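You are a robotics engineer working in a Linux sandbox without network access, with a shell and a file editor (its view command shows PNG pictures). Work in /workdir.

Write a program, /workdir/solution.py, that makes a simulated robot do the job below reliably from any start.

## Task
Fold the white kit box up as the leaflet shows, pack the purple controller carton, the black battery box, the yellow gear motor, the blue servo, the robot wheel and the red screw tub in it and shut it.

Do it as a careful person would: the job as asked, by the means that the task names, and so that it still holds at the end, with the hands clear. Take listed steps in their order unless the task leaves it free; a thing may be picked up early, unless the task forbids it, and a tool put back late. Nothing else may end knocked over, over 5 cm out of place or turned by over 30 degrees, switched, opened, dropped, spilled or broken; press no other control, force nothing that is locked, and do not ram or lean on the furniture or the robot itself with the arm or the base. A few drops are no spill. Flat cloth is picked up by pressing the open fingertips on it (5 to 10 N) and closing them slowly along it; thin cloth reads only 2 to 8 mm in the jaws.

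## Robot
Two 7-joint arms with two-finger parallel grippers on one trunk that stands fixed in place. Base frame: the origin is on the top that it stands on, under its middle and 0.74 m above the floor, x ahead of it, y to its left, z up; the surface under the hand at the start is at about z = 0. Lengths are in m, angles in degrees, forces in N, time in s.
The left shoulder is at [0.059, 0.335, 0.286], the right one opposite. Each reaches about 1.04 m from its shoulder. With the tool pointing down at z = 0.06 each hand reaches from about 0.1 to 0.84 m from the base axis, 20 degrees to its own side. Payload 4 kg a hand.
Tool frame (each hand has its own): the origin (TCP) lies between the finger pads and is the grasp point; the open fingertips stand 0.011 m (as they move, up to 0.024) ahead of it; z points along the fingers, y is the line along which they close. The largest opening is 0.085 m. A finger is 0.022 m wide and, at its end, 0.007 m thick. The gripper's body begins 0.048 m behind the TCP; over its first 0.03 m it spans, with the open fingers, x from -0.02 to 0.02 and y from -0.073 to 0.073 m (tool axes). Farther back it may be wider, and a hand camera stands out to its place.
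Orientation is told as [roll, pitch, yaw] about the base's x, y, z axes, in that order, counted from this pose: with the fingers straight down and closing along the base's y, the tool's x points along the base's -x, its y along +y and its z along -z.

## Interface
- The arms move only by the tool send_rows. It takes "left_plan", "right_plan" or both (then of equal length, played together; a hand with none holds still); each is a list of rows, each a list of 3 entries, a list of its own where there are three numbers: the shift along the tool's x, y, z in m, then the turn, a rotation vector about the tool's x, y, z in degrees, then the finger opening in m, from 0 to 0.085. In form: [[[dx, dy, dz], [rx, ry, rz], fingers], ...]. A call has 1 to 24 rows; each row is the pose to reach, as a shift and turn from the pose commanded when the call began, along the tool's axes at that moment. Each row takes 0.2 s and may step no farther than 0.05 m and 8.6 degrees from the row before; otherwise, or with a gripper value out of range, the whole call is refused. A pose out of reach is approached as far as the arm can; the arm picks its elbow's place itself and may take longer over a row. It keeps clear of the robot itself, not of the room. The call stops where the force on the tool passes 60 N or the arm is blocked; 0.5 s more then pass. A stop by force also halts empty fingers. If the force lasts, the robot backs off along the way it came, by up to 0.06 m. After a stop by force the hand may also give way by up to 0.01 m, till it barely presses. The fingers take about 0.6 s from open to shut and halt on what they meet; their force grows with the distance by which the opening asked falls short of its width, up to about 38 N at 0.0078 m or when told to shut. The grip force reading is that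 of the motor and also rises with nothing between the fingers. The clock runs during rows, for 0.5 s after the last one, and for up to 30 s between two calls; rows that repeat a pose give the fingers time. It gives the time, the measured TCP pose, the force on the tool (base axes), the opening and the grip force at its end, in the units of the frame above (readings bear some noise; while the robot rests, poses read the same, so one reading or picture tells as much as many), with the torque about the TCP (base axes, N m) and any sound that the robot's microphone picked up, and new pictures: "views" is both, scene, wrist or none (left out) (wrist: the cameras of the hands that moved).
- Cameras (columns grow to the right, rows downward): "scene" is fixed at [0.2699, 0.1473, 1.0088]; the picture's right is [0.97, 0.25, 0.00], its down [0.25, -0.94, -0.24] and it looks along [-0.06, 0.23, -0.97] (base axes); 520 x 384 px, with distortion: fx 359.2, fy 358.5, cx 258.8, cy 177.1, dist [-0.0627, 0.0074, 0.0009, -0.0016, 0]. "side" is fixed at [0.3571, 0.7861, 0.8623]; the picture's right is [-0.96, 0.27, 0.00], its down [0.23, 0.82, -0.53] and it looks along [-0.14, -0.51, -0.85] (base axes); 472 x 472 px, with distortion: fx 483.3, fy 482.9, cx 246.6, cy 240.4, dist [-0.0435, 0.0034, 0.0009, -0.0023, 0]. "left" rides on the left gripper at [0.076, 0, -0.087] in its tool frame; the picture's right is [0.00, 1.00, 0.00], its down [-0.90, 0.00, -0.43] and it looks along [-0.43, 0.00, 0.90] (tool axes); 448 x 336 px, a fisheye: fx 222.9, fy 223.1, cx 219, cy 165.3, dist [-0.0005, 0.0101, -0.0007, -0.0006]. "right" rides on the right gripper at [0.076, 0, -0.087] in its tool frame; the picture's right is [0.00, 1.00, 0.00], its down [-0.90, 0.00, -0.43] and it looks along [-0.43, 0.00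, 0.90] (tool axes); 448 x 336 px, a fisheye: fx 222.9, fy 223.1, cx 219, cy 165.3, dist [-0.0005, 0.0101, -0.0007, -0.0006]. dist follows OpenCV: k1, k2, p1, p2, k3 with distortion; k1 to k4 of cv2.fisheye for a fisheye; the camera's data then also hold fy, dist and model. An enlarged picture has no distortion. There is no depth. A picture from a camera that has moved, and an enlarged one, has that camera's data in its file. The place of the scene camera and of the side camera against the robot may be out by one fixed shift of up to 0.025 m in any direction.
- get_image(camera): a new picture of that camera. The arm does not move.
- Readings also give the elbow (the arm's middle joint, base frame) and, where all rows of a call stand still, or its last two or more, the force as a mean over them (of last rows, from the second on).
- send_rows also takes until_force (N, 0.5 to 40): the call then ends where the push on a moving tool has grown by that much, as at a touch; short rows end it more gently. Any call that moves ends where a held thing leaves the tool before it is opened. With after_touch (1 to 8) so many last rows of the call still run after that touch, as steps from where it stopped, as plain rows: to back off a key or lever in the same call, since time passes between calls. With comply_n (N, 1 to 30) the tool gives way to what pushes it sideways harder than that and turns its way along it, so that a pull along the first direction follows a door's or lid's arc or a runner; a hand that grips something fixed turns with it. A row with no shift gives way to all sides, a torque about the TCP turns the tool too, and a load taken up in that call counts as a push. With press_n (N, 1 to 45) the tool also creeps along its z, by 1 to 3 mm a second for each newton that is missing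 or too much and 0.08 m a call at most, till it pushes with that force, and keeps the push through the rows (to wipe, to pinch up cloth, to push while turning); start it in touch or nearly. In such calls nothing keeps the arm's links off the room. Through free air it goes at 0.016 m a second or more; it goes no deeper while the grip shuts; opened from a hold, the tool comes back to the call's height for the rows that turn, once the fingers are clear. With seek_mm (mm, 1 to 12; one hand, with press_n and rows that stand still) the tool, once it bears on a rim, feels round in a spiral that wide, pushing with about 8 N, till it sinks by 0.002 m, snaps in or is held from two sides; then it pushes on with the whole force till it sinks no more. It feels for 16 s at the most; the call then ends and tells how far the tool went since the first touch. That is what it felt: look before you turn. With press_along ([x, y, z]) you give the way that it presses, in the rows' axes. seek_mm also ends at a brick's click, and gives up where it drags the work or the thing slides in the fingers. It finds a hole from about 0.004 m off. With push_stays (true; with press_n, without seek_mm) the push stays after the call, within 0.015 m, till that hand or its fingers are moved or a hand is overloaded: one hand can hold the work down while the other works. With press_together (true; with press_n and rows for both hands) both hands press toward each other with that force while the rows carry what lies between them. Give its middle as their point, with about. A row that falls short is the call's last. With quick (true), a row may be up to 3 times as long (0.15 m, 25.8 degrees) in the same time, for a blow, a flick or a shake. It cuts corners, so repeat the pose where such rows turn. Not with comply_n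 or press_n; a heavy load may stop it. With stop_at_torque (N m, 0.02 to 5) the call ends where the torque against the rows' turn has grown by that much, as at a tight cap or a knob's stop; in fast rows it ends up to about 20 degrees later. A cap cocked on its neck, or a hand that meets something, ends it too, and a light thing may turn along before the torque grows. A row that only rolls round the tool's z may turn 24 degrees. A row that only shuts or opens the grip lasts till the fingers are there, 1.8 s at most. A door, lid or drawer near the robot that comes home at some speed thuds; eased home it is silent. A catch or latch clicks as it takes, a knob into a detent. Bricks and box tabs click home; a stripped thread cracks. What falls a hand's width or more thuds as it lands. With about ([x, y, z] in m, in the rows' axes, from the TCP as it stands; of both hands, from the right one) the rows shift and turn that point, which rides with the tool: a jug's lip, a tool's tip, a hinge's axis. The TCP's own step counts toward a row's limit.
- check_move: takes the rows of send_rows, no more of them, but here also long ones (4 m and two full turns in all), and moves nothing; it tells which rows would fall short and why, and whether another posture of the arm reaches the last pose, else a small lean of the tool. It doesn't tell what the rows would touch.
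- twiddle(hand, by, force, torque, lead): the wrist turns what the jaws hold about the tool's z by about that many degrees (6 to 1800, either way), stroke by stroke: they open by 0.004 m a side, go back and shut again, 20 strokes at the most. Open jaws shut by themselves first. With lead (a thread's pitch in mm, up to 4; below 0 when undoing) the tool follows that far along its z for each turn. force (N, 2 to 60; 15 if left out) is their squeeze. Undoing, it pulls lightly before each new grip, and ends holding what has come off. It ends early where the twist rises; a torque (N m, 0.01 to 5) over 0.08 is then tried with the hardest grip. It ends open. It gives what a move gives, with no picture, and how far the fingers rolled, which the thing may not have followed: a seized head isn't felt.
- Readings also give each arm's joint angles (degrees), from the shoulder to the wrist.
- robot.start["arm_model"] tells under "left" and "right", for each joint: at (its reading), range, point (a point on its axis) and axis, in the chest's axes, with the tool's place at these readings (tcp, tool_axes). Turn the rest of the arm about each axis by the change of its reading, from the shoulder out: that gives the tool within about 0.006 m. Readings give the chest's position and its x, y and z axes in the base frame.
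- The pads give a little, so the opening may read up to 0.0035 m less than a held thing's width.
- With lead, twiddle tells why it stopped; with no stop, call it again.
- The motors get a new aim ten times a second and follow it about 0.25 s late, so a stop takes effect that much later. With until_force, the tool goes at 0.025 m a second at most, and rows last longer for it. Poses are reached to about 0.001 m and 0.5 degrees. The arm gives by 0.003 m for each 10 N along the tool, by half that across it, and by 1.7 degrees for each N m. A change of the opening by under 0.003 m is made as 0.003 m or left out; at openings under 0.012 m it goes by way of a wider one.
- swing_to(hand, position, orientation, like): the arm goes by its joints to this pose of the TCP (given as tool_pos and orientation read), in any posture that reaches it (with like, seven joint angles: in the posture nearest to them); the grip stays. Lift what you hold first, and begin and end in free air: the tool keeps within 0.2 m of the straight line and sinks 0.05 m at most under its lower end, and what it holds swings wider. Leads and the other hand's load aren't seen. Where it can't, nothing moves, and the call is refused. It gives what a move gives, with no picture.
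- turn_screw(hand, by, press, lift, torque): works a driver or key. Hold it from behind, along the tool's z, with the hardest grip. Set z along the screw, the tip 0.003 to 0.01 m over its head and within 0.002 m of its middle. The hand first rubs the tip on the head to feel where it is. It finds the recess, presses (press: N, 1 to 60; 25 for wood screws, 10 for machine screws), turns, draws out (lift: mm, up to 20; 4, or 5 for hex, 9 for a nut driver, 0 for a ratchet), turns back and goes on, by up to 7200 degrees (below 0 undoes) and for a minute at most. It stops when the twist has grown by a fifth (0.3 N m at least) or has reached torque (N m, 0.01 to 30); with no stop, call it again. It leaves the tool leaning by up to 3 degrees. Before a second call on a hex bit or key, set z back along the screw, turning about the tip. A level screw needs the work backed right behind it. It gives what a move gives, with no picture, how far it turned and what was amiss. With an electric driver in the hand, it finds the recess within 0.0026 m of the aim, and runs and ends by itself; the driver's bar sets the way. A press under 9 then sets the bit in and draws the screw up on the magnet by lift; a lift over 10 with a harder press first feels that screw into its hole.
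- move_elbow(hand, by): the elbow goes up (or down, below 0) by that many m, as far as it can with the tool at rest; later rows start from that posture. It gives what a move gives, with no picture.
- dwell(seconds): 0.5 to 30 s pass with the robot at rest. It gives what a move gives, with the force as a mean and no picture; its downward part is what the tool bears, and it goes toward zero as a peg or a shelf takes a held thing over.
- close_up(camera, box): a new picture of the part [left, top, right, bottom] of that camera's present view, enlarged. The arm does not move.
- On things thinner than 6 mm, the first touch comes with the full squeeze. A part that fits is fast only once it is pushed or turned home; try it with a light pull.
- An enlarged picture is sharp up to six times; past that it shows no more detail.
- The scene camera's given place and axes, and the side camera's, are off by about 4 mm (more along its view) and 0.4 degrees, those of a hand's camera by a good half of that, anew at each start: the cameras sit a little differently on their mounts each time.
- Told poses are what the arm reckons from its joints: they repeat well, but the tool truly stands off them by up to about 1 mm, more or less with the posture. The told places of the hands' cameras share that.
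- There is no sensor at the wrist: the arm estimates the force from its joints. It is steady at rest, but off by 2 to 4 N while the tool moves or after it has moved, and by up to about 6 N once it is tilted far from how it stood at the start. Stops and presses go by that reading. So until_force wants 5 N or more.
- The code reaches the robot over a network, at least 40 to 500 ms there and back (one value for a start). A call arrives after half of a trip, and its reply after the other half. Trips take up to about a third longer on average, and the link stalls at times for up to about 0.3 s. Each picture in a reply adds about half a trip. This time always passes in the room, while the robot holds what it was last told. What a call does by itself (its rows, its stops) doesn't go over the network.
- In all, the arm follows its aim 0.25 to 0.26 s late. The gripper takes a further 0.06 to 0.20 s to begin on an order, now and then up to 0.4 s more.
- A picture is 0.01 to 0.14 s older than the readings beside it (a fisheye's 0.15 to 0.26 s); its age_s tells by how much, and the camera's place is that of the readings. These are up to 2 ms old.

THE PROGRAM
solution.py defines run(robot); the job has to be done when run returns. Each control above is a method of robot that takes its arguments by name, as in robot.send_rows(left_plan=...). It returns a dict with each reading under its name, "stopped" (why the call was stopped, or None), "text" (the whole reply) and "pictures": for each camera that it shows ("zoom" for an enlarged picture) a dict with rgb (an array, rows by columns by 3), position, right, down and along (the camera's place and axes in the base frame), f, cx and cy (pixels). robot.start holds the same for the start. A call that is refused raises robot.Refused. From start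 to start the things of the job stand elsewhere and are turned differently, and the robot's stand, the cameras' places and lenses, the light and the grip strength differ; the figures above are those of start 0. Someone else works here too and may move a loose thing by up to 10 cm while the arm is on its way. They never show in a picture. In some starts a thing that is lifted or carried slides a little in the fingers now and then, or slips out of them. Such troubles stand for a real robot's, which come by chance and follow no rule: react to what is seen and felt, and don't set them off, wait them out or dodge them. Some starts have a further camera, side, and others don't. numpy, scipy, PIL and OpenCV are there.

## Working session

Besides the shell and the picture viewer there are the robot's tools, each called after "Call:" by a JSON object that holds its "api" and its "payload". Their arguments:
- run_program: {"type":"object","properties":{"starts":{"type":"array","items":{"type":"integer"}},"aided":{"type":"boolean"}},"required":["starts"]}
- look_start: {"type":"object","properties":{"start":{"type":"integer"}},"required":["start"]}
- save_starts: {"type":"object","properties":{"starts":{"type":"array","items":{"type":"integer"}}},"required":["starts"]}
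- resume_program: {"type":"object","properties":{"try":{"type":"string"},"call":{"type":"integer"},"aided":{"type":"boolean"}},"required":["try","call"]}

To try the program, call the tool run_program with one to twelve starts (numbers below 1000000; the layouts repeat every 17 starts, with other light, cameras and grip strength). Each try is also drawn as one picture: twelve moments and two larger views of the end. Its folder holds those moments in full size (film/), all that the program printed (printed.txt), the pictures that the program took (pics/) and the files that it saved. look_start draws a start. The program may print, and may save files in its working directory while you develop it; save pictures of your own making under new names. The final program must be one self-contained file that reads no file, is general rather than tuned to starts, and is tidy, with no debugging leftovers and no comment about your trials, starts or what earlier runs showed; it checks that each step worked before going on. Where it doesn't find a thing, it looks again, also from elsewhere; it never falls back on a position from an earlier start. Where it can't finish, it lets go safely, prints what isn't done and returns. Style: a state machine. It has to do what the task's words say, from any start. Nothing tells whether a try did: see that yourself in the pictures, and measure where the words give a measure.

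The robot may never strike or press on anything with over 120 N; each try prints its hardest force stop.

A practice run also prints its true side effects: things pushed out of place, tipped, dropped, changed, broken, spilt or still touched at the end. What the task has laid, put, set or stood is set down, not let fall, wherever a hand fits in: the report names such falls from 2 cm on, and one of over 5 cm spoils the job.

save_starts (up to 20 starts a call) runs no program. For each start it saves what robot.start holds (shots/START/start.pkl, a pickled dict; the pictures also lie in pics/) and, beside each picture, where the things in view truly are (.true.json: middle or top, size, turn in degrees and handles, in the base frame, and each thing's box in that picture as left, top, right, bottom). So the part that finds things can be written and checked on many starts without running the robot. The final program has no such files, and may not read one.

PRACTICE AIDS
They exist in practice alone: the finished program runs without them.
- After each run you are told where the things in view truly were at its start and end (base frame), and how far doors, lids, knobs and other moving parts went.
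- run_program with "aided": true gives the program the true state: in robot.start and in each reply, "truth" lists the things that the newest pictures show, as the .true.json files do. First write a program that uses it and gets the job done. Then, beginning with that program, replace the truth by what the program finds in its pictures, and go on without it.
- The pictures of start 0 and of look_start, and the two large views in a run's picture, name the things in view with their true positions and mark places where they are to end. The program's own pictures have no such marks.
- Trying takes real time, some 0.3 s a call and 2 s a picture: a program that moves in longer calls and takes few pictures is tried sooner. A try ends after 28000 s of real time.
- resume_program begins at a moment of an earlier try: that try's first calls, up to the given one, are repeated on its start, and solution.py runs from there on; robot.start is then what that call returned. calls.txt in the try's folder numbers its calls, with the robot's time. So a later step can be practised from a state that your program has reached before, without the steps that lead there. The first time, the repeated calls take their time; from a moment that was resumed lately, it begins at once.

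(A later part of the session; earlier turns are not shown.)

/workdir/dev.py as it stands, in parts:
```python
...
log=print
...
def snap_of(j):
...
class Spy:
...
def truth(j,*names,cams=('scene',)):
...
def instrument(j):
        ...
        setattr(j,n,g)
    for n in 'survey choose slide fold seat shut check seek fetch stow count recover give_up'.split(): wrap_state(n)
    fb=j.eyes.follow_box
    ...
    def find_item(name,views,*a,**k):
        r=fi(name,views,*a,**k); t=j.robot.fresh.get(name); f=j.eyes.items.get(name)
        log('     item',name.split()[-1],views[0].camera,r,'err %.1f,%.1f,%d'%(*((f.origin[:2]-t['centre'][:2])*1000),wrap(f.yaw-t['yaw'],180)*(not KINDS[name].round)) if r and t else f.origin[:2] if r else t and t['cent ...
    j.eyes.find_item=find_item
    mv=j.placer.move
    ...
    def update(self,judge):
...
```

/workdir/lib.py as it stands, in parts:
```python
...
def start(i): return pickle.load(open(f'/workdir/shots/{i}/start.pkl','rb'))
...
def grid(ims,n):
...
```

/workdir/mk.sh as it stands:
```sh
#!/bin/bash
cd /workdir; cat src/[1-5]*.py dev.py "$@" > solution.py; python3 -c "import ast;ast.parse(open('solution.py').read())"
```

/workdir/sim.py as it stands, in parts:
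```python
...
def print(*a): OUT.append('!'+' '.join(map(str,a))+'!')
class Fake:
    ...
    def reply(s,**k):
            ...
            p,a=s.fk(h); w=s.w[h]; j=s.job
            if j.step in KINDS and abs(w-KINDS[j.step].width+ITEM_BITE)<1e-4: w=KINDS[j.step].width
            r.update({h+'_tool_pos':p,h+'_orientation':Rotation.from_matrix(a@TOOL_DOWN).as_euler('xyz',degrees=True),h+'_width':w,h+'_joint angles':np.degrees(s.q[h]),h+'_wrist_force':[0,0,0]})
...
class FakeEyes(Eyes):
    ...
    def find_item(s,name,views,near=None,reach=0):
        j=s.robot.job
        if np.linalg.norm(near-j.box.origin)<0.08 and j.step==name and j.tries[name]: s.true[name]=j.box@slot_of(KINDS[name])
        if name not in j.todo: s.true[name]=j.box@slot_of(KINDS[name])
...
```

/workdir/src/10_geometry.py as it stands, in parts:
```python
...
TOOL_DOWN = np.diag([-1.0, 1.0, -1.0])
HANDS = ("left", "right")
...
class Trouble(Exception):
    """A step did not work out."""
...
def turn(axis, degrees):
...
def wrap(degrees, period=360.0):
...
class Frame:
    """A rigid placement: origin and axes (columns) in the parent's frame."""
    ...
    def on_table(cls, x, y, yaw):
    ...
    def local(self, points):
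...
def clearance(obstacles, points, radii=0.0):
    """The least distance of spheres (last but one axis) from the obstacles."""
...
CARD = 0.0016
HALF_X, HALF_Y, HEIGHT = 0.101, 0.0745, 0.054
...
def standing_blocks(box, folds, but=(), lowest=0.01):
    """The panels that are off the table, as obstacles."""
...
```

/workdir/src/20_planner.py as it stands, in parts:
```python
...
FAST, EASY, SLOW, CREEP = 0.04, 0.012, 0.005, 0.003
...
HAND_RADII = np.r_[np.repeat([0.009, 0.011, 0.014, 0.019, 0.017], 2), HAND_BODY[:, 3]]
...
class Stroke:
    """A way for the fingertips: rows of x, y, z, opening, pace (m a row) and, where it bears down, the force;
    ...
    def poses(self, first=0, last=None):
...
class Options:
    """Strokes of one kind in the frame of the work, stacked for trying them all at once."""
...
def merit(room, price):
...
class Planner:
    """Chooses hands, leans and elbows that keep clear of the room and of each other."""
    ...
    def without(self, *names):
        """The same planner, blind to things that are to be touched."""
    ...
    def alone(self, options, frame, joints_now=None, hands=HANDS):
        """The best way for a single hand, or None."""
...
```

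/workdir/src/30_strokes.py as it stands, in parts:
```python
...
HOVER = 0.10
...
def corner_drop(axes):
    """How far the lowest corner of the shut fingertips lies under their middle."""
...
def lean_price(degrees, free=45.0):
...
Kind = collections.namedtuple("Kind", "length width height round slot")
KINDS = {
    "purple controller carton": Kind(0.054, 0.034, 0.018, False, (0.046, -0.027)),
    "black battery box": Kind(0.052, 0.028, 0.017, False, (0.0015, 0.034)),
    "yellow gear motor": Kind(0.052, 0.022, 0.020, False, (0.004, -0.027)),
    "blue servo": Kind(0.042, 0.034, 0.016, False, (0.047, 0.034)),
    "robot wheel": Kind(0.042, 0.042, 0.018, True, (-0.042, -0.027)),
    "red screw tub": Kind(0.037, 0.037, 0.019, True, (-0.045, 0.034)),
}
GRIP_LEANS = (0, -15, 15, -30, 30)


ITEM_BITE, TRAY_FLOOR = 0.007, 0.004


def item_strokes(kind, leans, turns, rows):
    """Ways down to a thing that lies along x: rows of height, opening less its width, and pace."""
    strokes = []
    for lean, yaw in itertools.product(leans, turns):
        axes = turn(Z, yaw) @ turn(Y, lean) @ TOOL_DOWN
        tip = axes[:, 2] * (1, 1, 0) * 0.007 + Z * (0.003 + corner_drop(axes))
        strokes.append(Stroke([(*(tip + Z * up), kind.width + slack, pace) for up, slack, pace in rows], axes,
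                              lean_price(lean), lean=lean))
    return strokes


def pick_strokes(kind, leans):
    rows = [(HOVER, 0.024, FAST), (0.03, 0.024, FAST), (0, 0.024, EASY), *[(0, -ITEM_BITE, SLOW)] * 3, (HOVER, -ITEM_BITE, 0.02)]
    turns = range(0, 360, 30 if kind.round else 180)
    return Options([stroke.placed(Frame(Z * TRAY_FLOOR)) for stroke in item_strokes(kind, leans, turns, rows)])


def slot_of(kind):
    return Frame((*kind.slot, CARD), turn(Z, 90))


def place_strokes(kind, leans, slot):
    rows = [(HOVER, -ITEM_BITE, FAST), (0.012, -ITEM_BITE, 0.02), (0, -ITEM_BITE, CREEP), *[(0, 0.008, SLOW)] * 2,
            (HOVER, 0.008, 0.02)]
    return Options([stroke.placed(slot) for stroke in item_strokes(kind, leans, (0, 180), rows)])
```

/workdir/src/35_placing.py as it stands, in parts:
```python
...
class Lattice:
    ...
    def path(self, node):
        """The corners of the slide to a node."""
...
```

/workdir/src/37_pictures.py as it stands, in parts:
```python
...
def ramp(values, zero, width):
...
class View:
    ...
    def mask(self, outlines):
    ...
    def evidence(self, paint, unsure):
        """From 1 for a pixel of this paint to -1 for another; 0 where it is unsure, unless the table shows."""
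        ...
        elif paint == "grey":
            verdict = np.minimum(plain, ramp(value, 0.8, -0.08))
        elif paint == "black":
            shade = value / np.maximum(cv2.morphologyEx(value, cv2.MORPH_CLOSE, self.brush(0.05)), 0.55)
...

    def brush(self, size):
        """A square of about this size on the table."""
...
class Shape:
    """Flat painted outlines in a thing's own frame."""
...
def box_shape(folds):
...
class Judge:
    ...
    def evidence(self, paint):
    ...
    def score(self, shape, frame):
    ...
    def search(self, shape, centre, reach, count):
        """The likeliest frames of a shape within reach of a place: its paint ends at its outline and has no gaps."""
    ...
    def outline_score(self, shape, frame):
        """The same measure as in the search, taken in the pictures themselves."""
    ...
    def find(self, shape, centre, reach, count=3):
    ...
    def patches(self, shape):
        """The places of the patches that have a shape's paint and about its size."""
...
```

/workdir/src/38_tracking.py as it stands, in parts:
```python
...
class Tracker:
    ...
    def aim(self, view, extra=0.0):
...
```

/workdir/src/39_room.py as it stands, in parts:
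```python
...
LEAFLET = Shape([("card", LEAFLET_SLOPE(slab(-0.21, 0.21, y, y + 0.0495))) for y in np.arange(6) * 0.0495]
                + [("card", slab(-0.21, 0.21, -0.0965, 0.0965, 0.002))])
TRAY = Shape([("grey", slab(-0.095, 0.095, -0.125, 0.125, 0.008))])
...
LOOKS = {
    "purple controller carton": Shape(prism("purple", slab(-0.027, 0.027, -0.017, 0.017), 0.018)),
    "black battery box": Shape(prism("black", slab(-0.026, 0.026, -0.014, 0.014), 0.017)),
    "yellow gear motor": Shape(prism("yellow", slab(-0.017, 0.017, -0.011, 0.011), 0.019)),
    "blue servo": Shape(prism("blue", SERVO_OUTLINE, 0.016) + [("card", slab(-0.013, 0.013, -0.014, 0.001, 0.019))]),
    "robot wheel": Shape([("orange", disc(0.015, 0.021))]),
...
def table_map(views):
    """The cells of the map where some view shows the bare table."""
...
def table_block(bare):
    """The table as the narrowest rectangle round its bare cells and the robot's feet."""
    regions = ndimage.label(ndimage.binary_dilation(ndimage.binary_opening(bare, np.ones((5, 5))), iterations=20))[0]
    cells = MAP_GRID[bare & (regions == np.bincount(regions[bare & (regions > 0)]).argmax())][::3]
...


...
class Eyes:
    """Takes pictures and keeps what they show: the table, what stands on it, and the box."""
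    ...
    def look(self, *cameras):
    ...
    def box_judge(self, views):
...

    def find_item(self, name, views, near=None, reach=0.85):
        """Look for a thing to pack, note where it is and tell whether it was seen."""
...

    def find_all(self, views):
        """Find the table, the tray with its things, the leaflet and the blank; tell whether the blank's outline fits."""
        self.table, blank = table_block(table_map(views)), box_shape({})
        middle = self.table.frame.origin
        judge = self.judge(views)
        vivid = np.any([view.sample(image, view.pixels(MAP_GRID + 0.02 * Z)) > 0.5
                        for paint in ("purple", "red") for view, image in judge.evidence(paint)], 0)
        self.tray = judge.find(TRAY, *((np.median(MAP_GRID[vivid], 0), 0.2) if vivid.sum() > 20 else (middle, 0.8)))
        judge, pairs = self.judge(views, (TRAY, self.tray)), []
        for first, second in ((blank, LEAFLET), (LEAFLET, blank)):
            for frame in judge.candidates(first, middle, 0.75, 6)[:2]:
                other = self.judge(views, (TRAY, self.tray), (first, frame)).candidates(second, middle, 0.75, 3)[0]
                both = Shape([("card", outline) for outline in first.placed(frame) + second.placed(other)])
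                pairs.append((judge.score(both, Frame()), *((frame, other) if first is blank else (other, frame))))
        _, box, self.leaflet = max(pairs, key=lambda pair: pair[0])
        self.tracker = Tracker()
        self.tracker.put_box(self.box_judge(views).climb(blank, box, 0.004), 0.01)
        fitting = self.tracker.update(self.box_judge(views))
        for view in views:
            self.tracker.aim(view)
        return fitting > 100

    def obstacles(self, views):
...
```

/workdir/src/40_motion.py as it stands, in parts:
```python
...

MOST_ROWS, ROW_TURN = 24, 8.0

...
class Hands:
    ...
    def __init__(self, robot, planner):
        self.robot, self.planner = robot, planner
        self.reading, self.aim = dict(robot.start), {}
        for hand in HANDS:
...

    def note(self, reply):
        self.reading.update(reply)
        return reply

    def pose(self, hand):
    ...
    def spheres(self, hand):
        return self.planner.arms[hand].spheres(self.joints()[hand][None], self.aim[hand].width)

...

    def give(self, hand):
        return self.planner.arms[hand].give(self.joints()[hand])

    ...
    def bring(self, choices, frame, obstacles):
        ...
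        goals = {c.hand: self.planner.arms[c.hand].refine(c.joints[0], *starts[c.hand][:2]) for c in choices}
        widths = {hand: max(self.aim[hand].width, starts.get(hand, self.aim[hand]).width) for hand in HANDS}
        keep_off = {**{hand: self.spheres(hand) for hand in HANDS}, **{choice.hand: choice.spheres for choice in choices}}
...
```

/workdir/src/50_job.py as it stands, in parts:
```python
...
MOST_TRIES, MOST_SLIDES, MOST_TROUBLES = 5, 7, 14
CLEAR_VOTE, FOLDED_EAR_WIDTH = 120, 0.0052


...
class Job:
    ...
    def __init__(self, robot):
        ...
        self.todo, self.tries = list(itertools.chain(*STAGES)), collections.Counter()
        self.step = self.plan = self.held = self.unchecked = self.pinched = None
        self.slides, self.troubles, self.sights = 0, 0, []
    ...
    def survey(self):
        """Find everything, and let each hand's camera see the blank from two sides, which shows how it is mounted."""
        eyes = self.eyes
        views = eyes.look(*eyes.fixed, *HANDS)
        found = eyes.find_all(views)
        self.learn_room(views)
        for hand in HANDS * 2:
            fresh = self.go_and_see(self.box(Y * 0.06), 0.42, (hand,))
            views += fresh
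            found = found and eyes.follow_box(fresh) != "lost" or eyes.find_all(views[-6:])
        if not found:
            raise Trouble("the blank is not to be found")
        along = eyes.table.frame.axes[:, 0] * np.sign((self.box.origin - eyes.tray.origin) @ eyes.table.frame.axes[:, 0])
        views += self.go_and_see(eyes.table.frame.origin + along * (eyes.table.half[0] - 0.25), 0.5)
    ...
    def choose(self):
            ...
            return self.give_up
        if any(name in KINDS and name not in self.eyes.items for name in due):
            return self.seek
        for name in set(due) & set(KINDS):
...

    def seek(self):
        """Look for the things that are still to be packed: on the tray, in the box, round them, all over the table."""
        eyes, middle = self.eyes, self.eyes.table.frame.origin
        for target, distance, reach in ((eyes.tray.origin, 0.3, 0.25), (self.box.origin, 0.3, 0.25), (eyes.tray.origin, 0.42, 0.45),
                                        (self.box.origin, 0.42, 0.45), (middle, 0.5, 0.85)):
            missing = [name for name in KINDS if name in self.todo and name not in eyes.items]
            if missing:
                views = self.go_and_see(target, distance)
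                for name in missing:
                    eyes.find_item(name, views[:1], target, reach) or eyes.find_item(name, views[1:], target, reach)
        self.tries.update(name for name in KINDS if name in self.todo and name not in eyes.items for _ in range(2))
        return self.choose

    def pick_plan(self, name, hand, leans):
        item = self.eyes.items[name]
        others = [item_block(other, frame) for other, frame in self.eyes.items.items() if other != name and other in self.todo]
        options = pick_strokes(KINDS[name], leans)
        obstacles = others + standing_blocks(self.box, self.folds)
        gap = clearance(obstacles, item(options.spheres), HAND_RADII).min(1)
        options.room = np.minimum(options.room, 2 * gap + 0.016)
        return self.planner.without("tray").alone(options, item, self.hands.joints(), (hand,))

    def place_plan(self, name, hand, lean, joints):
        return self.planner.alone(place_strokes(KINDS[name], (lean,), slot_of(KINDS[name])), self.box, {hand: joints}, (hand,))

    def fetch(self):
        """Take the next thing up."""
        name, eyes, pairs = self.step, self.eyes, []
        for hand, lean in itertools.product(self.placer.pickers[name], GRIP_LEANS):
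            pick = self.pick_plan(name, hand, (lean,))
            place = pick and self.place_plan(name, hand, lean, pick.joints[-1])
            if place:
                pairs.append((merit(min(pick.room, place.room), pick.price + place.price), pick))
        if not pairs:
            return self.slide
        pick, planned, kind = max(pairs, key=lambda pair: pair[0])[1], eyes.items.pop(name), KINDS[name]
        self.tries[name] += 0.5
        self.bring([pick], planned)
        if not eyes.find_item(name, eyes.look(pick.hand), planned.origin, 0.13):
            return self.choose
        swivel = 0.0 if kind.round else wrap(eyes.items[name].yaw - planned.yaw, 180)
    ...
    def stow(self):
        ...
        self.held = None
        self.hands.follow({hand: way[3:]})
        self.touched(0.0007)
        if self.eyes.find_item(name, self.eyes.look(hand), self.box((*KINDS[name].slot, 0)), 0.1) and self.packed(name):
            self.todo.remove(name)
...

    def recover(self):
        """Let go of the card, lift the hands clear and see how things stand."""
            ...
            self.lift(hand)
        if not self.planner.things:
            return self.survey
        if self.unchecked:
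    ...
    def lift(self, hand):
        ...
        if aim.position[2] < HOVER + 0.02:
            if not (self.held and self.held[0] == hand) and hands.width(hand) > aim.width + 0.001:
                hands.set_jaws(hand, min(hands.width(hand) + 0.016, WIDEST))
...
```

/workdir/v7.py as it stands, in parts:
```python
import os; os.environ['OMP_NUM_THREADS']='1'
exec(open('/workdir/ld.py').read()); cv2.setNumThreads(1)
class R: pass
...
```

```bash
cd /workdir && grep -h "sound" runs/04[5-7]*/log.txt | sort | uniq -c; python3 - <<'E'
p='/workdir/src/39_room.py'; s=open(p).read()
old=s[s.index("    def find_item("):s.index("    def find_all(")]
new='''    def find_item(self, name, views, near, reach):
        """Look for a thing to pack in one view after the other, note where it is and tell whether it was seen."""
        shape = LOOKS[name]
        for view in views:
            judge = self.judge([view])
            frames = [judge.fit(shape, place) for place in judge.patches(shape) if np.linalg.norm(place.origin - near) < reach]
            rated = [(judge.coverage(shape, frame), frame) for frame in frames]
            coverage, frame = max(rated, key=lambda pair: pair[0], default=(0, None))
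            if coverage > (0.45 if np.linalg.norm(near - view.frame.origin) < 0.35 else 0.6):
                self.items[name] = frame
                return True
        return False

'''
s=s.replace(old,new); open(p,'w').write(s)

p='/workdir/src/30_strokes.py'; s=open(p).read()
old=s[s.index("KINDS = {"):]
new='''KINDS = {
    "purple controller carton": Kind(0.054, 0.034, 0.018, False, (0.048, -0.025)),
    "black battery box": Kind(0.052, 0.028, 0.017, False, (-0.048, 0.03)),
    "yellow gear motor": Kind(0.070, 0.022, 0.020, False, (0.003, -0.021)),
    "blue servo": Kind(0.042, 0.034, 0.016, False, (0.052, 0.034)),
    "robot wheel": Kind(0.042, 0.042, 0.018, True, (-0.046, -0.027)),
    "red screw tub": Kind(0.037, 0.037, 0.019, True, (0.0, 0.038)),
}
GRIP_LEANS = (0, -15, 15, -30, 30)
ITEM_BITE, TRAY_FLOOR = 0.007, 0.004


def item_strokes(kind, leans, turns, rows, price=0.0):
    """Ways down to a thing that lies along x: rows of height, opening less its width, and pace."""
    strokes = []
    for lean, yaw in itertools.product(leans, turns):
        axes = turn(Z, yaw) @ turn(Y, lean) @ TOOL_DOWN
        tip = axes[:, 2] * (1, 1, 0) * 0.007 + Z * (0.003 + corner_drop(axes))
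        strokes.append(Stroke([(*(tip + Z * up), kind.width + slack, pace) for up, slack, pace in rows], axes,
                              price + lean_price(lean), lean=lean))
    return strokes


def pick_strokes(kind, leans):
    turns, strokes = range(0, 360, 30 if kind.round else 180), []
    for slack, price in ((0.024, 0.0), (0.011, 0.008)):
        rows = [(HOVER, slack, FAST), (0.035, slack, FAST), (0, slack, EASY), (0, -ITEM_BITE, SLOW), (HOVER, -ITEM_BITE, 0.02)]
        strokes += item_strokes(kind, leans, turns, rows, price)
    return Options([stroke.placed(Frame(Z * TRAY_FLOOR)) for stroke in strokes])


def slot_of(kind):
    return Frame((*kind.slot, CARD), turn(Z, 90))


def place_strokes(kind, leans, slot):
    rows = [(HOVER, -ITEM_BITE, FAST), (0.07, -ITEM_BITE, 0.02), (0, -ITEM_BITE, 0.02), *[(0, 0.008, SLOW)] * 2,
            (HOVER, 0.008, 0.02)]
    return Options([stroke.placed(slot) for stroke in item_strokes(kind, leans, (0, 180), rows)])
'''
s=s.replace(old,new+"\n\n"); open(p,'w').write(s)

p='/workdir/src/50_job.py'; s=open(p).read()
old=s[s.index("    def seek(self):"):s.index("    def recover(self):")]
new='''    def seek(self):
        """Look for the things that are still to be packed: where they should be, then all over the table."""
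        eyes, table = self.eyes, self.eyes.table
        places = [(place, 0.3, 0.24) for place in (self.last_place, eyes.tray.origin, self.box.origin) if place is not None]
        places += [(table.frame(X * share * table.half[0]), 0.45, 2.0) for share in (0, 0.6, -0.6)]
        for target, distance, reach in places:
            if self.unseen():
                views = self.go_and_see(target, distance)
                for name in self.unseen():
                    if eyes.find_item(name, views, target, reach) and self.packed(name):
                        self.todo.remove(name)
        self.tries.update(2 * self.unseen())
        return self.choose if set(self.todo) & set(KINDS) else self.count

    def unseen(self):
        return [name for name in KINDS if name in self.todo and name not in self.eyes.items]

    def pick_plan(self, name, hand, leans):
        places = {**self.eyes.items, **{other: self.box @ slot_of(KINDS[other]) for other in set(KINDS) - set(self.todo)}}
        obstacles = [item_block(other, frame) for other, frame in places.items() if other != name]
        item, options = self.eyes.items[name], pick_strokes(KINDS[name], leans)
        gap = clearance(obstacles + standing_blocks(self.box, self.folds), item(options.spheres), HAND_RADII).min(1)
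        options.room = np.minimum(options.room, 2 * gap + 0.016)
        return self.planner.without("tray").alone(options, item, self.hands.joints(), (hand,))

    def place_plan(self, grip, joints):
        options = place_strokes(grip.kind, (grip.lean,), slot_of(grip.kind))
        return self.planner.alone(options, self.box, {grip.hand: joints}, (grip.hand,))

    def fetch(self):
        """Take the next thing up."""
        name, eyes, hands, pairs = self.step, self.eyes, self.hands, []
        kind = KINDS[name]
        for hand, lean in itertools.product(self.placer.pickers[name], GRIP_LEANS):
            pick = self.pick_plan(name, hand, (lean,))
            place = pick and self.place_plan(Grip(hand, lean, kind, None), pick.joints[-1])
            if place:
                pairs.append((merit(min(pick.room, place.room), pick.price + place.price), pick))
        if not pairs:
            return self.slide
        pick, planned = max(pairs, key=lambda pair: pair[0])[1], eyes.items.pop(name)
        hand, self.last_place = pick.hand, planned.origin
        self.tries[name] += 0.5
        self.bring([pick], planned)
        if not eyes.find_item(name, eyes.look(hand), planned.origin, 0.14):
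            return self.choose
        swivel = 0.0 if kind.round else wrap(eyes.items[name].yaw - planned.yaw, 180)
        item = Frame(eyes.items[name].origin, planned.axes @ turn(Z, swivel))
        if apart(planned, item, np.r_[[X, -X]] * 0.05) > 0.02:
            return self.choose
        way = pick.stroke.placed(item).poses()
        del eyes.items[name]
        hands.follow({hand: way[:2]})
        if hands.feel_down(hand, way[2]) < 0.006:
            hands.follow({hand: way[3:4]})
            hands.follow({hand: [way[3]._replace(width=0.0, pace=FAST)] * 2})
            if LEAST_GRIP < hands.width(hand) < way[2].width - 0.002:
                self.held = Grip(hand, pick.stroke.note["lean"], kind._replace(width=hands.width(hand)), item)
                hands.follow({hand: [way[-1]._replace(width=0.0)]})
                return self.stow
        hands.set_jaws(hand, way[0].width)
        hands.follow({hand: way[:1]})
        return self.choose

    def holding(self):
        """Whether the thing is still between the fingers; if not, it should lie about under them."""
        hand = self.held.hand
        self.last_place = self.hands.pose(hand).position * (1, 1, 0)
        if self.hands.width(hand) < LEAST_GRIP:
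            self.held = None
        return bool(self.held)

    def set_down(self, way):
        """Lower the held thing till it stands and let it go; False, with it still held, if it met something high up."""
        hand, shut = self.held.hand, [pose._replace(width=0.0) for pose in way[:3]]
        self.hands.follow({hand: shut[:2]})
        short = self.hands.feel_down(hand, shut[2])
        if short > 0.028 or not self.holding():
            self.hands.follow({hand: shut[:1]})
            return False
        opening, self.held = self.hands.width(hand) + 0.008, None
        self.hands.follow({hand: [self.hands.aim[hand]._replace(width=opening, pace=FAST)] * 2})
        self.hands.follow({hand: [way[-1]._replace(width=opening)]})
        return True

    def stow(self):
        """Set the held thing down in its place in the box, and see that it stands there."""
        name, planned, grip = self.step, self.box, self.held
        if not self.holding():
            return self.choose
        place = self.place_plan(grip, self.hands.joints()[grip.hand])
        if not place or self.tries[name] > MOST_TRIES:
            return self.put_back
        self.bring([place], planned, keep_shut=True)
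        if not self.holding() or not self.still_there(planned, grip.hand):
            return self.choose
        done = self.set_down(place.stroke.placed(self.box).poses())
        self.touched(0.0007 if done else 0.004)
        if not done:
            self.tries[name] += 1
        elif self.eyes.find_item(name, self.eyes.look(grip.hand), self.last_place, 0.12) and self.packed(name):
            self.todo.remove(name)
            self.slides = 0
        return self.choose if set(self.todo) & set(KINDS) else self.count

    def packed(self, name):
        """Whether a thing lies in the box, and either in its own place or where it is better left."""
        kind, item = KINDS[name], self.eyes.items[name]
        if (np.abs(self.box.local(item.origin)[:2]) > (HALF_X - 0.01, HALF_Y - 0.01)).any():
            return False
        askew = not kind.round and abs(wrap(item.yaw - self.box.yaw - 90, 180)) > 20
        placed = not askew and np.linalg.norm(item.origin - self.box((*kind.slot, 0))) < 0.01
        return placed or self.tries[name] > 1.5 or not any(self.pick_plan(name, hand, GRIP_LEANS) for hand in HANDS)

    def put_back(self):
        """Set the held thing down where it was taken."""
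        grip = self.held
        options = place_strokes(grip.kind, (grip.lean,), Frame(Z * TRAY_FLOOR))
        choice = self.planner.without("tray").alone(options, grip.origin, self.hands.joints(), (grip.hand,))
        if choice:
            self.bring([choice], grip.origin, keep_shut=True)
        if not choice or not self.set_down(choice.stroke.placed(grip.origin).poses()) and self.held:
            raise Trouble("there is no place to set the thing down")
        return self.choose

    def count(self):
        """See all six things in the box before it is shut."""
        missing = list(KINDS)
        for _ in range(3):
            views = self.go_and_see(self.box.origin, 0.3)
            self.eyes.follow_box(views)
            missing = [name for name in missing if not self.eyes.find_item(name, views[:1], self.box.origin, 0.11)]
            if not missing:
                break
        for name in missing:
            self.eyes.items.pop(name, None)
            self.tries[name] += 1
        self.todo += missing
        return self.choose

'''
s=s.replace(old,new)
s=s.replace('''CLEAR_VOTE, FOLDED_EAR_WIDTH = 120, 0.0052
''','''CLEAR_VOTE, FOLDED_EAR_WIDTH, LEAST_GRIP = 120, 0.0052, 0.009

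# A thing in a hand: the tool's lean, the thing's measures as it is held, and where it was taken.
Grip = collections.namedtuple("Grip", "hand lean kind origin")
''')
s=s.replace("self.step = self.plan = self.held = self.unchecked = self.pinched = None","self.step = self.plan = self.held = self.last_place = self.unchecked = self.pinched = None")
s=s.replace('''        if any(name in KINDS and name not in self.eyes.items for name in due):
            return self.seek''','''        if self.step in KINDS and self.unseen():
            return self.seek''')
s=s.replace("self.held[0] == hand","self.held.hand == hand")
s=s.replace(", keep_shut=True","")
open(p,'w').write(s)
E
```

```text
      1    sound click, click
```

```bash
cd /workdir && python3 - <<'E'
p='/workdir/src/30_strokes.py'; s=open(p).read()
s=s.replace("ITEM_BITE, TRAY_FLOOR = 0.007, 0.004","TRAY_FLOOR = 0.004")
s=s.replace("rows of height, opening less its width, and pace.","rows of height, opening and pace.")
s=s.replace("Stroke([(*(tip + Z * up), kind.width + slack, pace) for up, slack, pace in rows], axes,","Stroke([(*(tip + Z * up), width, pace) for up, width, pace in rows], axes,")
s=s.replace('''    for slack, price in ((0.024, 0.0), (0.011, 0.008)):
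        rows = [(HOVER, slack, FAST), (0.035, slack, FAST), (0, slack, EASY), (0, -ITEM_BITE, SLOW), (HOVER, -ITEM_BITE, 0.02)]
''','''    for wide, price in ((kind.width + 0.024, 0.0), (kind.width + 0.011, 0.008)):
        rows = [(HOVER, wide, FAST), (0.035, wide, FAST), (0, wide, EASY), (0, kind.width - 0.004, SLOW)]
''')
s=s.replace('''    rows = [(HOVER, -ITEM_BITE, FAST), (0.07, -ITEM_BITE, 0.02), (0, -ITEM_BITE, 0.02), *[(0, 0.008, SLOW)] * 2,
            (HOVER, 0.008, 0.02)]
''','''    wide = kind.width + 0.008
    rows = [(HOVER, 0, FAST), (0.07, 0, 0.02), (0, 0, 0.02), (0, wide, FAST), (HOVER, wide, 0.02)]
''')
open(p,'w').write(s)
p='/workdir/src/50_job.py'; s=open(p).read()
s=s.replace('''            hands.follow({hand: way[3:4]})
            hands.follow({hand: [way[3]._replace(width=0.0, pace=FAST)] * 2})
''','''            hands.follow({hand: way[3:]})
            hands.set_jaws(hand, 0.0)
''').replace('''                hands.follow({hand: [way[-1]._replace(width=0.0)]})
''','''                hands.shift(hand, Z * HOVER, 0.02)
''').replace('''        hand, shut = self.held.hand, [pose._replace(width=0.0) for pose in way[:3]]
        self.hands.follow({hand: shut[:2]})
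        short = self.hands.feel_down(hand, shut[2])
        if short > 0.028 or not self.holding():
            self.hands.follow({hand: shut[:1]})
            return False
        opening, self.held = self.hands.width(hand) + 0.008, None
        self.hands.follow({hand: [self.hands.aim[hand]._replace(width=opening, pace=FAST)] * 2})
        self.hands.follow({hand: [way[-1]._replace(width=opening)]})
        return True
''','''        hand, hands = self.held.hand, self.hands
        hands.follow({hand: way[:2]})
        stands = hands.feel_down(hand, way[2]) < 0.028 and self.holding()
        if stands:
            self.held = None
            hands.set_jaws(hand, hands.width(hand) + 0.008)
        hands.follow({hand: [way[-1]._replace(width=hands.aim[hand].width)]})
        return stands
''')
open(p,'w').write(s)
p='/workdir/src/40_motion.py'; s=open(p).read()
s=s.replace('''    def give(self, hand):''','''    def feel_down(self, hand, pose):
        """Go down to a pose unless something is in the way; gives the height that was left."""
        self.follow({hand: [pose]}, may_stop=True, until_force=TOUCH_FORCE)
        return self.aim[hand].position[2] - pose.position[2]

    def give(self, hand):''')
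s=s.replace("MOST_ROWS, ROW_TURN = 24, 8.0","MOST_ROWS, ROW_TURN, TOUCH_FORCE = 24, 8.0, 12")
s=s.replace("self.joints()[hand][None], self.aim[hand].width)","self.joints()[hand][None], self.pose(hand).width)")
s=s.replace("widths = {hand: max(self.aim[hand].width, starts.get(hand, self.aim[hand]).width) for hand in HANDS}","widths = {hand: max(self.pose(hand).width, starts.get(hand, self.aim[hand]).width) for hand in HANDS}")
s=s.replace('''        self.reading, self.aim = dict(robot.start), {}''','''        self.reading, self.aim, self.clicks = dict(robot.start), {}, 0''')
s=s.replace('''        self.reading.update(reply)
''','''        self.reading.update(reply)
        self.clicks += str(reply.get("sound", "")).count("click")
''')
open(p,'w').write(s)
s=open('sim.py').read()
s=s.replace("if j.step in KINDS and abs(w-KINDS[j.step].width+ITEM_BITE)<1e-4: w=KINDS[j.step].width","if j.step in KINDS and w==0 and (j.held or p[2]<0.05): w=KINDS[j.step].width")
s=s.replace("if np.linalg.norm(near-j.box.origin)<0.08 and j.step==name and j.tries[name]:","if np.linalg.norm(near-j.box.origin)<0.08 and j.step==name and j.tries[name]:")
open('sim.py','w').write(s)
s=open('dev.py').read()
s=s.replace("'survey choose slide fold seat shut check seek fetch stow count recover give_up'","'survey choose slide fold seat shut check seek fetch stow put_back count recover give_up'")
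s=s.replace("f=j.eyes.items.get(name)\n","f=j.eyes.items.get(name)\n        if t and 'motor' in name: t={**t,'centre':Frame.on_table(*t['centre'][:2],t['yaw'])(-0.009*X).round(3)}\n")
open('dev.py','w').write(s)
E
grep -n "def set_jaws" -A3 src/40_motion.py
```

```text
89:    def set_jaws(self, hand, width):
90-        if abs(width - self.aim[hand].width) > 0.002:
91-            self.follow({hand: [self.aim[hand]._replace(width=width)]})
92-
```

```bash
cd /workdir && sed -i 's/self.follow({hand: \[self.aim\[hand\]._replace(width=width)\]})/self.follow({hand: [self.aim[hand]._replace(width=width, pace=FAST)]})/' src/40_motion.py && (SIDE=1 python3 v4.py 22 30 36 & SIDE=1 python3 v4.py 25 39 42; wait) | cut -c1-200; python3 - <<'E'
import sys; sys.path.insert(0,'/workdir'); import lib,cv2,numpy as np
t=[]
for i in (22,30,39,25):
    st=lib.start(i); t+= [cv2.resize(st['pictures'][c]['rgb'][:,:,::-1],(400,300)) for c in ('scene','side')]+[cv2.resize(cv2.imread('/workdir/v/m%02d.png'%i),(300,300))]
cv2.imwrite('/workdir/v/a.png',lib.grid(t,3)[:,:1100])
E
```

```text
25 True tray 0,-1,0 | leaf 9,-10,-178 | box 1,-2,0 | 1,-1,-2 1,-2,1 9,3,3 1,-2,1 -1,1,0 0,-2,0 [4.2 1.1]
22 True tray -195,268,-62 | leaf 1,-3,0 | box 41,-5,88 | - - - - - - [5.9 0.8]
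39 True tray [0.3015 0.4267] | leaf -4,-3,0 | box 39,-7,89 | - - - - - - [4.4 0.9]
30 True tray 258,247,-14 | leaf 0,-3,1 | box 1,-3,0 | - - - - - - [3.4 0.7]
36 True tray 320,229,7 | leaf 2,-3,0 | box 2,-2,1 | - - - - - - [3.4 0.7]
42 True tray -2,2,0 | leaf 3,2,0 | box 0,1,0 | 0,3,-1 -1,2,-1 6,8,2 -3,4,-2 0,3,0 -2,2,0 [4.5 1. ]
```

View /workdir/v/a.png

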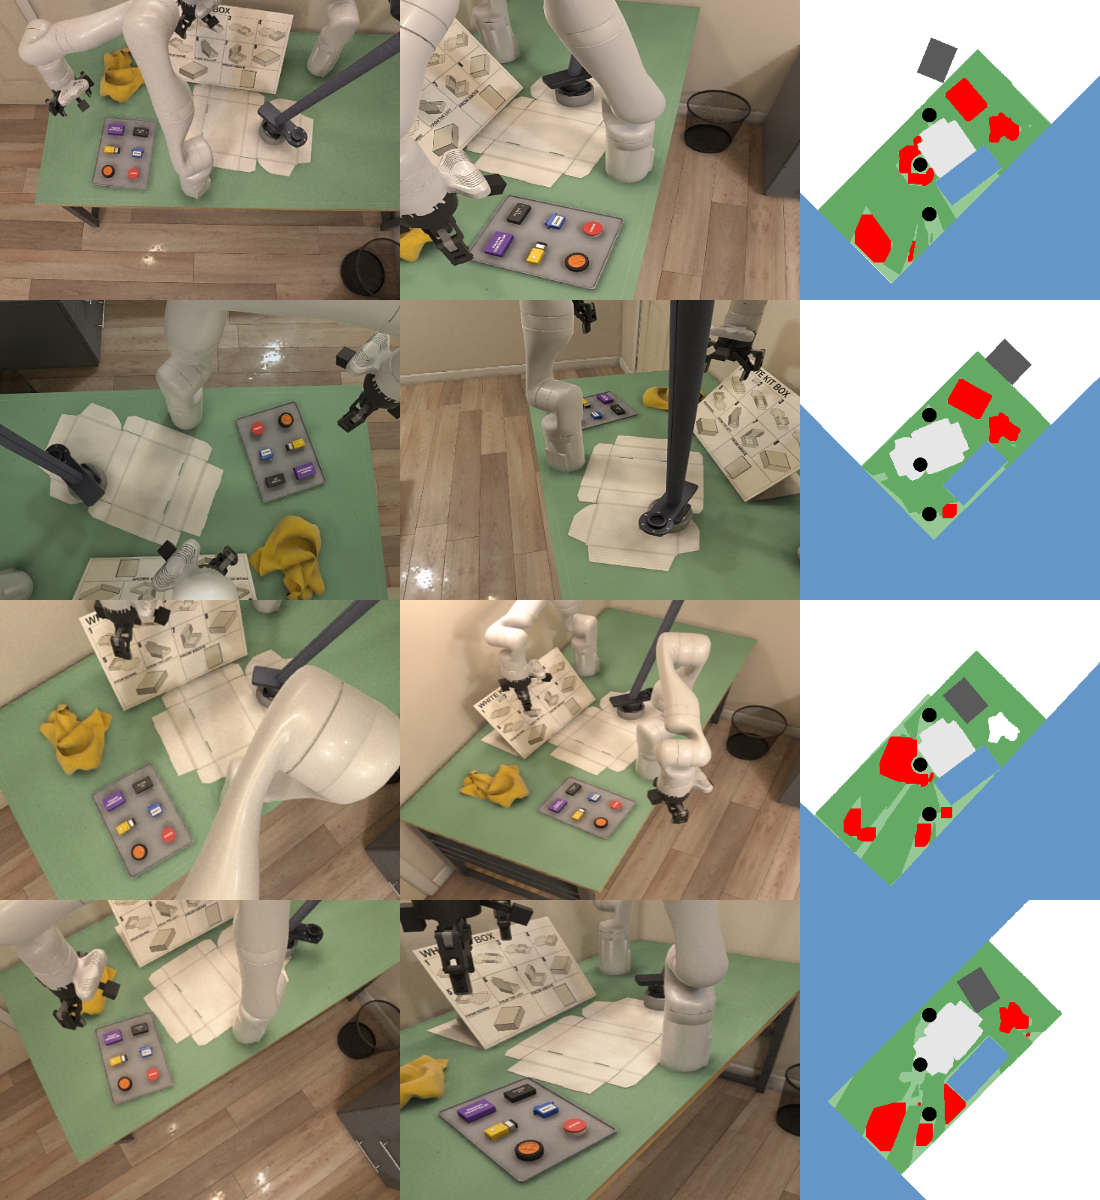

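```bash
cd /workdir && python3 - <<'E'
p='/workdir/src/39_room.py'; s=open(p).read()
s=s.replace("ndimage.binary_opening(bare, np.ones((5, 5))), iterations=20))[0]","ndimage.binary_opening(bare, np.ones((5, 5))), iterations=45))[0]")
old=s[s.index("        self.table, blank = table_block(table_map(views)), box_shape({})"):s.index("        _, box, self.leaflet = max(")]
new='''        self.table, blank = table_block(table_map(views)), box_shape({})
        middle, across, judge = self.table.frame.origin, self.table.frame.axes[:, 1], self.judge(views)
        vivid = [place.origin for shape in LOOKS.values() if shape.paint != "black" for place in judge.patches(shape)]
        self.tray, pairs = judge.find(TRAY, *((np.median(vivid, 0), 0.15) if vivid else (middle, 0.8))), []

        def candidates(shape, *others):
            """A leaflet stands with its face to the table's middle."""
            frames = self.judge(views, (TRAY, self.tray), *others).candidates(shape, middle, 0.75, 6)
            return sorted(frames, key=lambda f: shape is LEAFLET and (f.origin - middle) @ across * (f.axes[:, 1] @ across) < 0)

        for first, second in ((blank, LEAFLET), (LEAFLET, blank)):
            for frame in candidates(first)[:2 if first is blank else 1]:
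                other = candidates(second, (first, frame))[0]
                both = Shape([("card", outline) for outline in first.placed(frame) + second.placed(other)])
                pairs.append((judge.score(both, Frame()), *((frame, other) if first is blank else (other, frame))))
'''
s=s.replace(old,new); open(p,'w').write(s)
p='/workdir/src/50_job.py'; s=open(p).read()
old=s[s.index("        eyes = self.eyes\n        views = eyes.look(*eyes.fixed, *HANDS)"):s.index("        along = eyes.table.frame.axes")]
new='''        eyes = self.eyes
        views = eyes.look(*eyes.fixed, *HANDS)
        for _ in range(2):
            eyes.find_all(views)
            self.learn_room(views)
            fresh = [self.go_and_see(self.box(Y * 0.06), 0.42, (hand,)) for hand in HANDS]
            views += [fresh[0][0], *fresh[1]]
        if not any(eyes.follow_box(some, reach=0.3) == "seen" for some in fresh) or eyes.follow_box(fresh[1]) == "lost":
            raise Trouble("the blank is not to be found")
'''
s=s.replace(old,new); open(p,'w').write(s)
E
sed -n '/def survey/,/return self.choose/p' src/50_job.py
```

```text
    def survey(self):
        """Find everything, and let each hand's camera see the blank from two sides, which shows how it is mounted."""
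        eyes = self.eyes
        views = eyes.look(*eyes.fixed, *HANDS)
        for _ in range(2):
            eyes.find_all(views)
            self.learn_room(views)
            fresh = [self.go_and_see(self.box(Y * 0.06), 0.42, (hand,)) for hand in HANDS]
            views += [fresh[0][0], *fresh[1]]
        if not any(eyes.follow_box(some, reach=0.3) == "seen" for some in fresh) or eyes.follow_box(fresh[1]) == "lost":
            raise Trouble("the blank is not to be found")
        along = eyes.table.frame.axes[:, 0] * np.sign((self.box.origin - eyes.tray.origin) @ eyes.table.frame.axes[:, 0])
        views += self.go_and_see(eyes.table.frame.origin + along * (eyes.table.half[0] - 0.25), 0.5)
        self.learn_room(views)
        return self.choose
```

```bash
cd /workdir && python3 - <<'E'
p='/workdir/src/50_job.py'; s=open(p).read()
s=s.replace('''            fresh = [self.go_and_see(self.box(Y * 0.06), 0.42, (hand,)) for hand in HANDS]
            views += [fresh[0][0], *fresh[1]]
        if not any(eyes.follow_box(some, reach=0.3) == "seen" for some in fresh) or eyes.follow_box(fresh[1]) == "lost":
''','''            left, right = (self.go_and_see(self.box(Y * 0.06), 0.42, (hand,)) for hand in HANDS)
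            views += left[:1] + right
        if eyes.follow_box(left[:1] + right, reach=0.3) != "seen":
''')
s=s.replace('''        if not self.planner.things:
            return self.survey''','''        if not self.step:
            return self.survey''')
open(p,'w').write(s)
p='/workdir/src/39_room.py'; s=open(p).read()
s=s.replace('''        fitting = self.tracker.update(self.box_judge(views))
        for view in views:
            self.tracker.aim(view)
        return fitting > 100
''','''        self.tracker.update(self.box_judge(views))
        for view in views:
            self.tracker.aim(view)
''').replace('''the leaflet and the blank; tell whether the blank's outline fits."""''','''the leaflet and the blank."""''')
open(p,'w').write(s)
E
cat > e25.py <<'E'
def dev_hook(j):
    import os
    def err(f,t,per=360): return '%d,%d,%d'%(*((f.origin[:2]-t['centre'][:2])*1000).round(),round(wrap(f.yaw-t['yaw'],per))) if t else str(f.origin[:2])
    if int(abs(j.hands.reading['left_tool_pos'][0])*1e4)%2: j.eyes.fixed=['scene']
    log('fixed',j.eyes.fixed); rec=[]; vw=j.eyes.view
    def view(c,p): rec.append((c,p,{k:v for k,v in j.hands.reading.items() if k not in('pictures','text','truth')})); return vw(c,p)
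    j.eyes.view=view
    def report(tag):
        e=j.eyes; T=j.robot.T; t=e.table
        log(tag,'tray',err(e.tray,T.get('goods tray'),180),'leaf',err(e.leaflet,T.get('box leaflet')),'box',err(j.box,T.get('white kit box')),'table',round(t.frame.yaw,1),(t.frame.origin@t.frame.axes+np.array([[-1],[1]])*t.half)[:,:2].T.round(2).tolist())
    lr=j.learn_room
    def learn(v): lr(v); report('LEARN')
    j.learn_room=learn
    def choose():
        _pk.dump((rec,j.robot.T),open('views.pkl','wb')); open('snap_%d.z'%j.robot.n,'wb').write(snap_of(j)); log('t',j.hands.reading['time']); raise Enough
    j.choose=choose
E
./mk.sh e25.py; (SIDE=1 python3 v4.py 22 30 36 & SIDE=1 python3 v4.py 25 39 42; wait) | cut -c1-200
```

```text
25 None tray -1,-1,0 | leaf 3,-1,0 | box 1,-2,0 | 1,-1,-2 1,-2,1 9,3,3 1,-2,1 -1,1,0 0,-2,0 [4.6 1. ]
22 None tray -201,234,-70 | leaf -2,-1,-1 | box -1,0,0 | - - - - - - [6.6 0.7]
39 None tray [0.3009 0.427 ] | leaf -4,-2,-1 | box 39,-7,89 | -4,0,0 -6,0,1 3,7,2 -4,0,-1 -4,1,0 -5,0,0 [4.5 1.1]
30 None tray -1,-5,1 | leaf 0,-3,1 | box 1,-3,0 | 0,-3,1 2,-4,6 4,7,-1 -1,-3,-4 1,-5,0 -1,-3,0 [4.3 1.1]
42 None tray -1,2,0 | leaf 3,2,0 | box 0,1,0 | 0,3,-1 -1,2,-1 6,8,2 -3,4,-2 0,3,0 -2,2,0 [4.3 1. ]
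36 None tray 0,0,1 | leaf 2,-3,0 | box 2,-2,1 | 1,0,2 2,-3,3 8,7,0 2,0,4 0,-3,0 1,-2,0 [4.1 0.9]
```

```bash
cd /workdir && cat > q6.py <<'E'
exec(open('/workdir/ld.py').read())
class R: pass
i=22; st=lib.start(i); T=lib.truth(i); r=R(); r.start=st; E=Eyes(r,Hands(r,Planner(st))); views=[E.view(c,p) for c,p in st['pictures'].items()]
E.table=table_block(table_map(views)); j=E.judge(views)
for n,s in LOOKS.items(): print(n,[p.origin[:2].round(2) for p in j.patches(s)])
t=T['goods tray']; tf=Frame.on_table(*t['centre'][:2],t['yaw']); print(t['centre'])
for f in j.candidates(TRAY,tf.origin,0.15,3)+[tf]: print(f.origin,f.yaw,j.outline_score(TRAY,f),j.score(TRAY,f))
ims=[np.dstack([im*127+127,im*127+127,v.mask(TRAY.placed(tf))*255]).astype(np.uint8) for v,im in j.evidence('grey')]
cv2.imwrite('v/a.png',cv2.resize(lib.grid(ims,2),None,fx=0.8,fy=0.8))
E
python3 q6.py
```

```text
purple controller carton [array([0.41, 0.4 ]), array([0.39, 0.4 ]), array([0.39, 0.39]), array([0.4 , 0.39])]
black battery box [array([ 0.11, -0.04]), array([0.34, 0.34]), array([0.39, 0.35]), array([0.32, 0.33]), array([0.32, 0.5 ]), array([0.32, 0.34]), array([0.3, 0.5]), array([ 0.18, -0.06]), array([0.31, 0.35]), array([0.3 , 0.51])]
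yellow gear motor [array([0.37, 0.46]), array([0.35, 0.46]), array([0.6 , 0.18]), array([0.35, 0.46]), array([0.36, 0.45])]
blue servo [array([-0.05, -0.63]), array([-0.03, -0.55]), array([0.3, 0.4]), array([0.27, 0.4 ]), array([0.28, 0.4 ]), array([0.29, 0.4 ])]
robot wheel [array([0.32, 0.52]), array([0.29, 0.52]), array([0.29, 0.51]), array([0.3 , 0.51])]
red screw tub [array([0.25, 0.46]), array([0.23, 0.46]), array([0.23, 0.45])]
[0.307, 0.427, 0.005]
[0.3164 0.423  0.    ] 40.17533065875483 -2252.387 26197.988525390625
[0.3163 0.4229 0.    ] -139.82466934124517 -2282.1587 26174.154541015625
[0.3159 0.4246 0.    ] -139.29867736498062 -2829.7163 25991.03369140625
[0.307 0.427 0.   ] -140.0 -2759.418 25724.05615234375
```

```bash
cd /workdir && cat >> q6.py <<'E'
vivid=[p.origin for s in LOOKS.values() if s.paint!='black' for p in j.patches(s)]; c=np.median(vivid,0); print('seed',c)
print([ (f.origin[:2],round(f.yaw)) for f in j.search(TRAY,c,0.15,3)])
for f in j.candidates(TRAY,c,0.15,3): print(f.origin,f.yaw,j.outline_score(TRAY,f),j.score(TRAY,f))
E
python3 q6.py | tail -5
```

```text
seed [0.2984 0.4246 0.    ]
[(array([0.3184, 0.4346]), 42), (array([0.3184, 0.4346]), -138), (array([0.1484, 0.5746]), 162)]
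[0.112  0.6552 0.    ] 151.051983952529 100.489876 22.362935066223145
[0.3141 0.424  0.    ] -139.82466934124517 -2327.9917 26256.095703125
[0.3142 0.4241 0.    ] 40.17533065875483 -2340.5742 26251.99462890625
```

View /workdir/v/a.png

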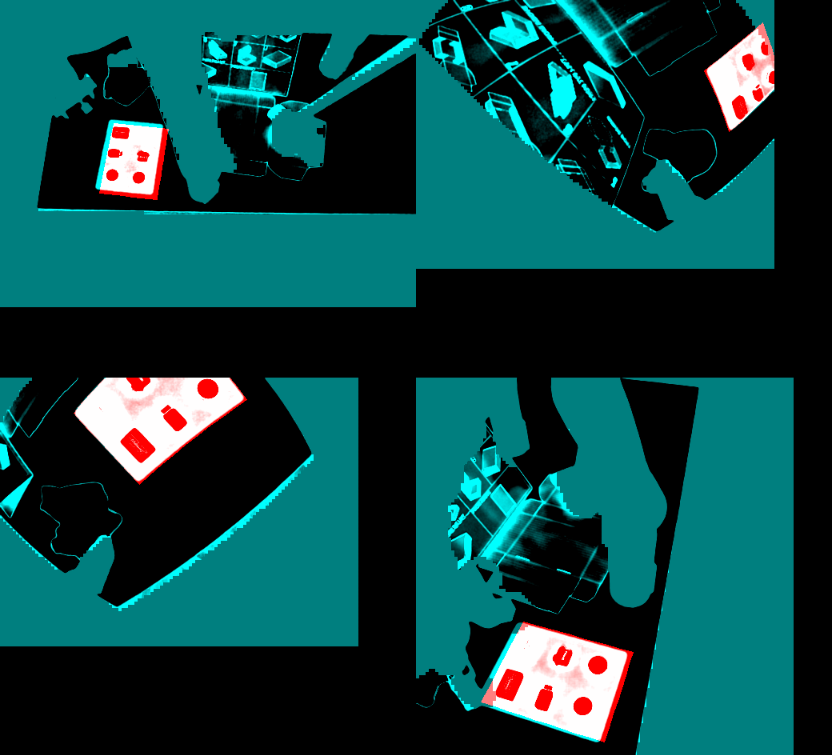

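```bash
cd /workdir && python3 - <<'E'
p='/workdir/src/37_pictures.py'; s=open(p).read()
s=s.replace('''            verdict = np.minimum(plain, ramp(value, 0.8, -0.08))
''','''            verdict = cv2.morphologyEx(np.minimum(plain, ramp(value, 0.8, -0.08)), cv2.MORPH_CLOSE, self.brush(0.05))
            verdict = np.minimum(verdict, -self.green)
''')
open(p,'w').write(s)
E
python3 q6.py | tail -3; (SIDE=1 python3 v4.py $(seq 0 2 32) > o1.txt & python3 v4.py $(seq 1 2 33) > o2.txt; wait); cat o1.txt o2.txt | cut -d'|' -f1-3; ./mk.sh e25.py
```

```text
[0.3141 0.424  0.    ] -139.82466934124517 4834.484 42006.6201171875
[0.3142 0.4241 0.    ] 40.17533065875483 4812.229 42002.5185546875
[0.2991 0.3988 0.    ] -49.824669341245205 -6060.3223 28887.49365234375
0 None tray 1,-1,1 | leaf 1,-1,-1 | box 2,-1,0 
2 None tray 0,-2,1 | leaf 2,-5,-1 | box 2,-2,1 
4 None tray [0.5337 0.633 ] | leaf -2,0,0 | box -3,-1,0 
6 None tray 1,-1,-1 | leaf 1,-3,-1 | box 1,-1,0 
8 None tray 2,-1,-1 | leaf 2,0,0 | box 2,1,0 
10 None tray -4,2,0 | leaf [-0.1709  0.2974] | box -2,0,0 
12 None tray -2,-4,1 | leaf -2,-4,0 | box -1,-2,0 
14 None tray -1,0,0 | leaf 1,1,0 | box -1,1,0 
16 None tray -2,-1,0 | leaf 0,-3,0 | box -1,-1,0 
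18 None tray -1,-2,0 | leaf 1,-3,0 | box 0,-3,1 
20 None tray -1,-3,0 | leaf -1,-3,1 | box -2,-2,0 
22 None tray 0,0,0 | leaf -2,-1,-1 | box -1,0,0 
24 None tray 0,-3,0 | leaf -1,-4,0 | box 0,0,0 
26 None tray 2,2,1 | leaf 2,1,-1 | box 1,2,0 
28 None tray -3,0,0 | leaf 1,0,0 | box -2,0,0 
30 None tray 0,-3,0 | leaf 0,-3,1 | box 1,-3,0 
32 None tray [0.5385 0.6407] | leaf 2,0,0 | box 1,-2,0 
1 None tray [0.521  0.6534] | leaf 0,-4,0 | box 2,-1,1 
3 None tray 0,-1,0 | leaf 0,-2,1 | box -1,0,0 
5 None tray -4,0,0 | leaf -20,22,-10 | box -3,2,0 
7 None tray 1,-4,1 | leaf 0,-4,1 | box 1,-1,0 
9 None tray -4,-3,0 | leaf -1,-4,-1 | box -4,-1,0 
11 None tray -2,-3,0 | leaf -1,0,0 | box 0,-1,0 
13 None tray 0,-4,0 | leaf 1,-3,0 | box 2,-2,0 
15 None tray -1,-1,0 | leaf 0,2,0 | box -1,0,0 
17 None tray -1,-5,0 | leaf 0,-4,-1 | box 1,-2,0 
19 None tray [0.5378 0.6234] | leaf 2,-1,-1 | box 3,2,0 
21 None tray [0.5359 0.6281] | leaf 2,-5,0 | box 1,-3,0 
23 None tray -1,0,-1 | leaf 0,2,-1 | box 0,1,0 
25 None tray 0,-3,0 | leaf 1,-2,1 | box 0,-2,0 
27 None tray -1,-4,0 | leaf [-0.1692  0.2907] | box 2,-3,0 
29 None tray 0,-2,0 | leaf 0,-2,0 | box 1,-2,0 
31 None tray -2,-1,-1 | leaf 0,-1,1 | box 0,0,0 
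33 None tray -2,-1,0 | leaf -1,-2,0 | box -1,-3,1 
```

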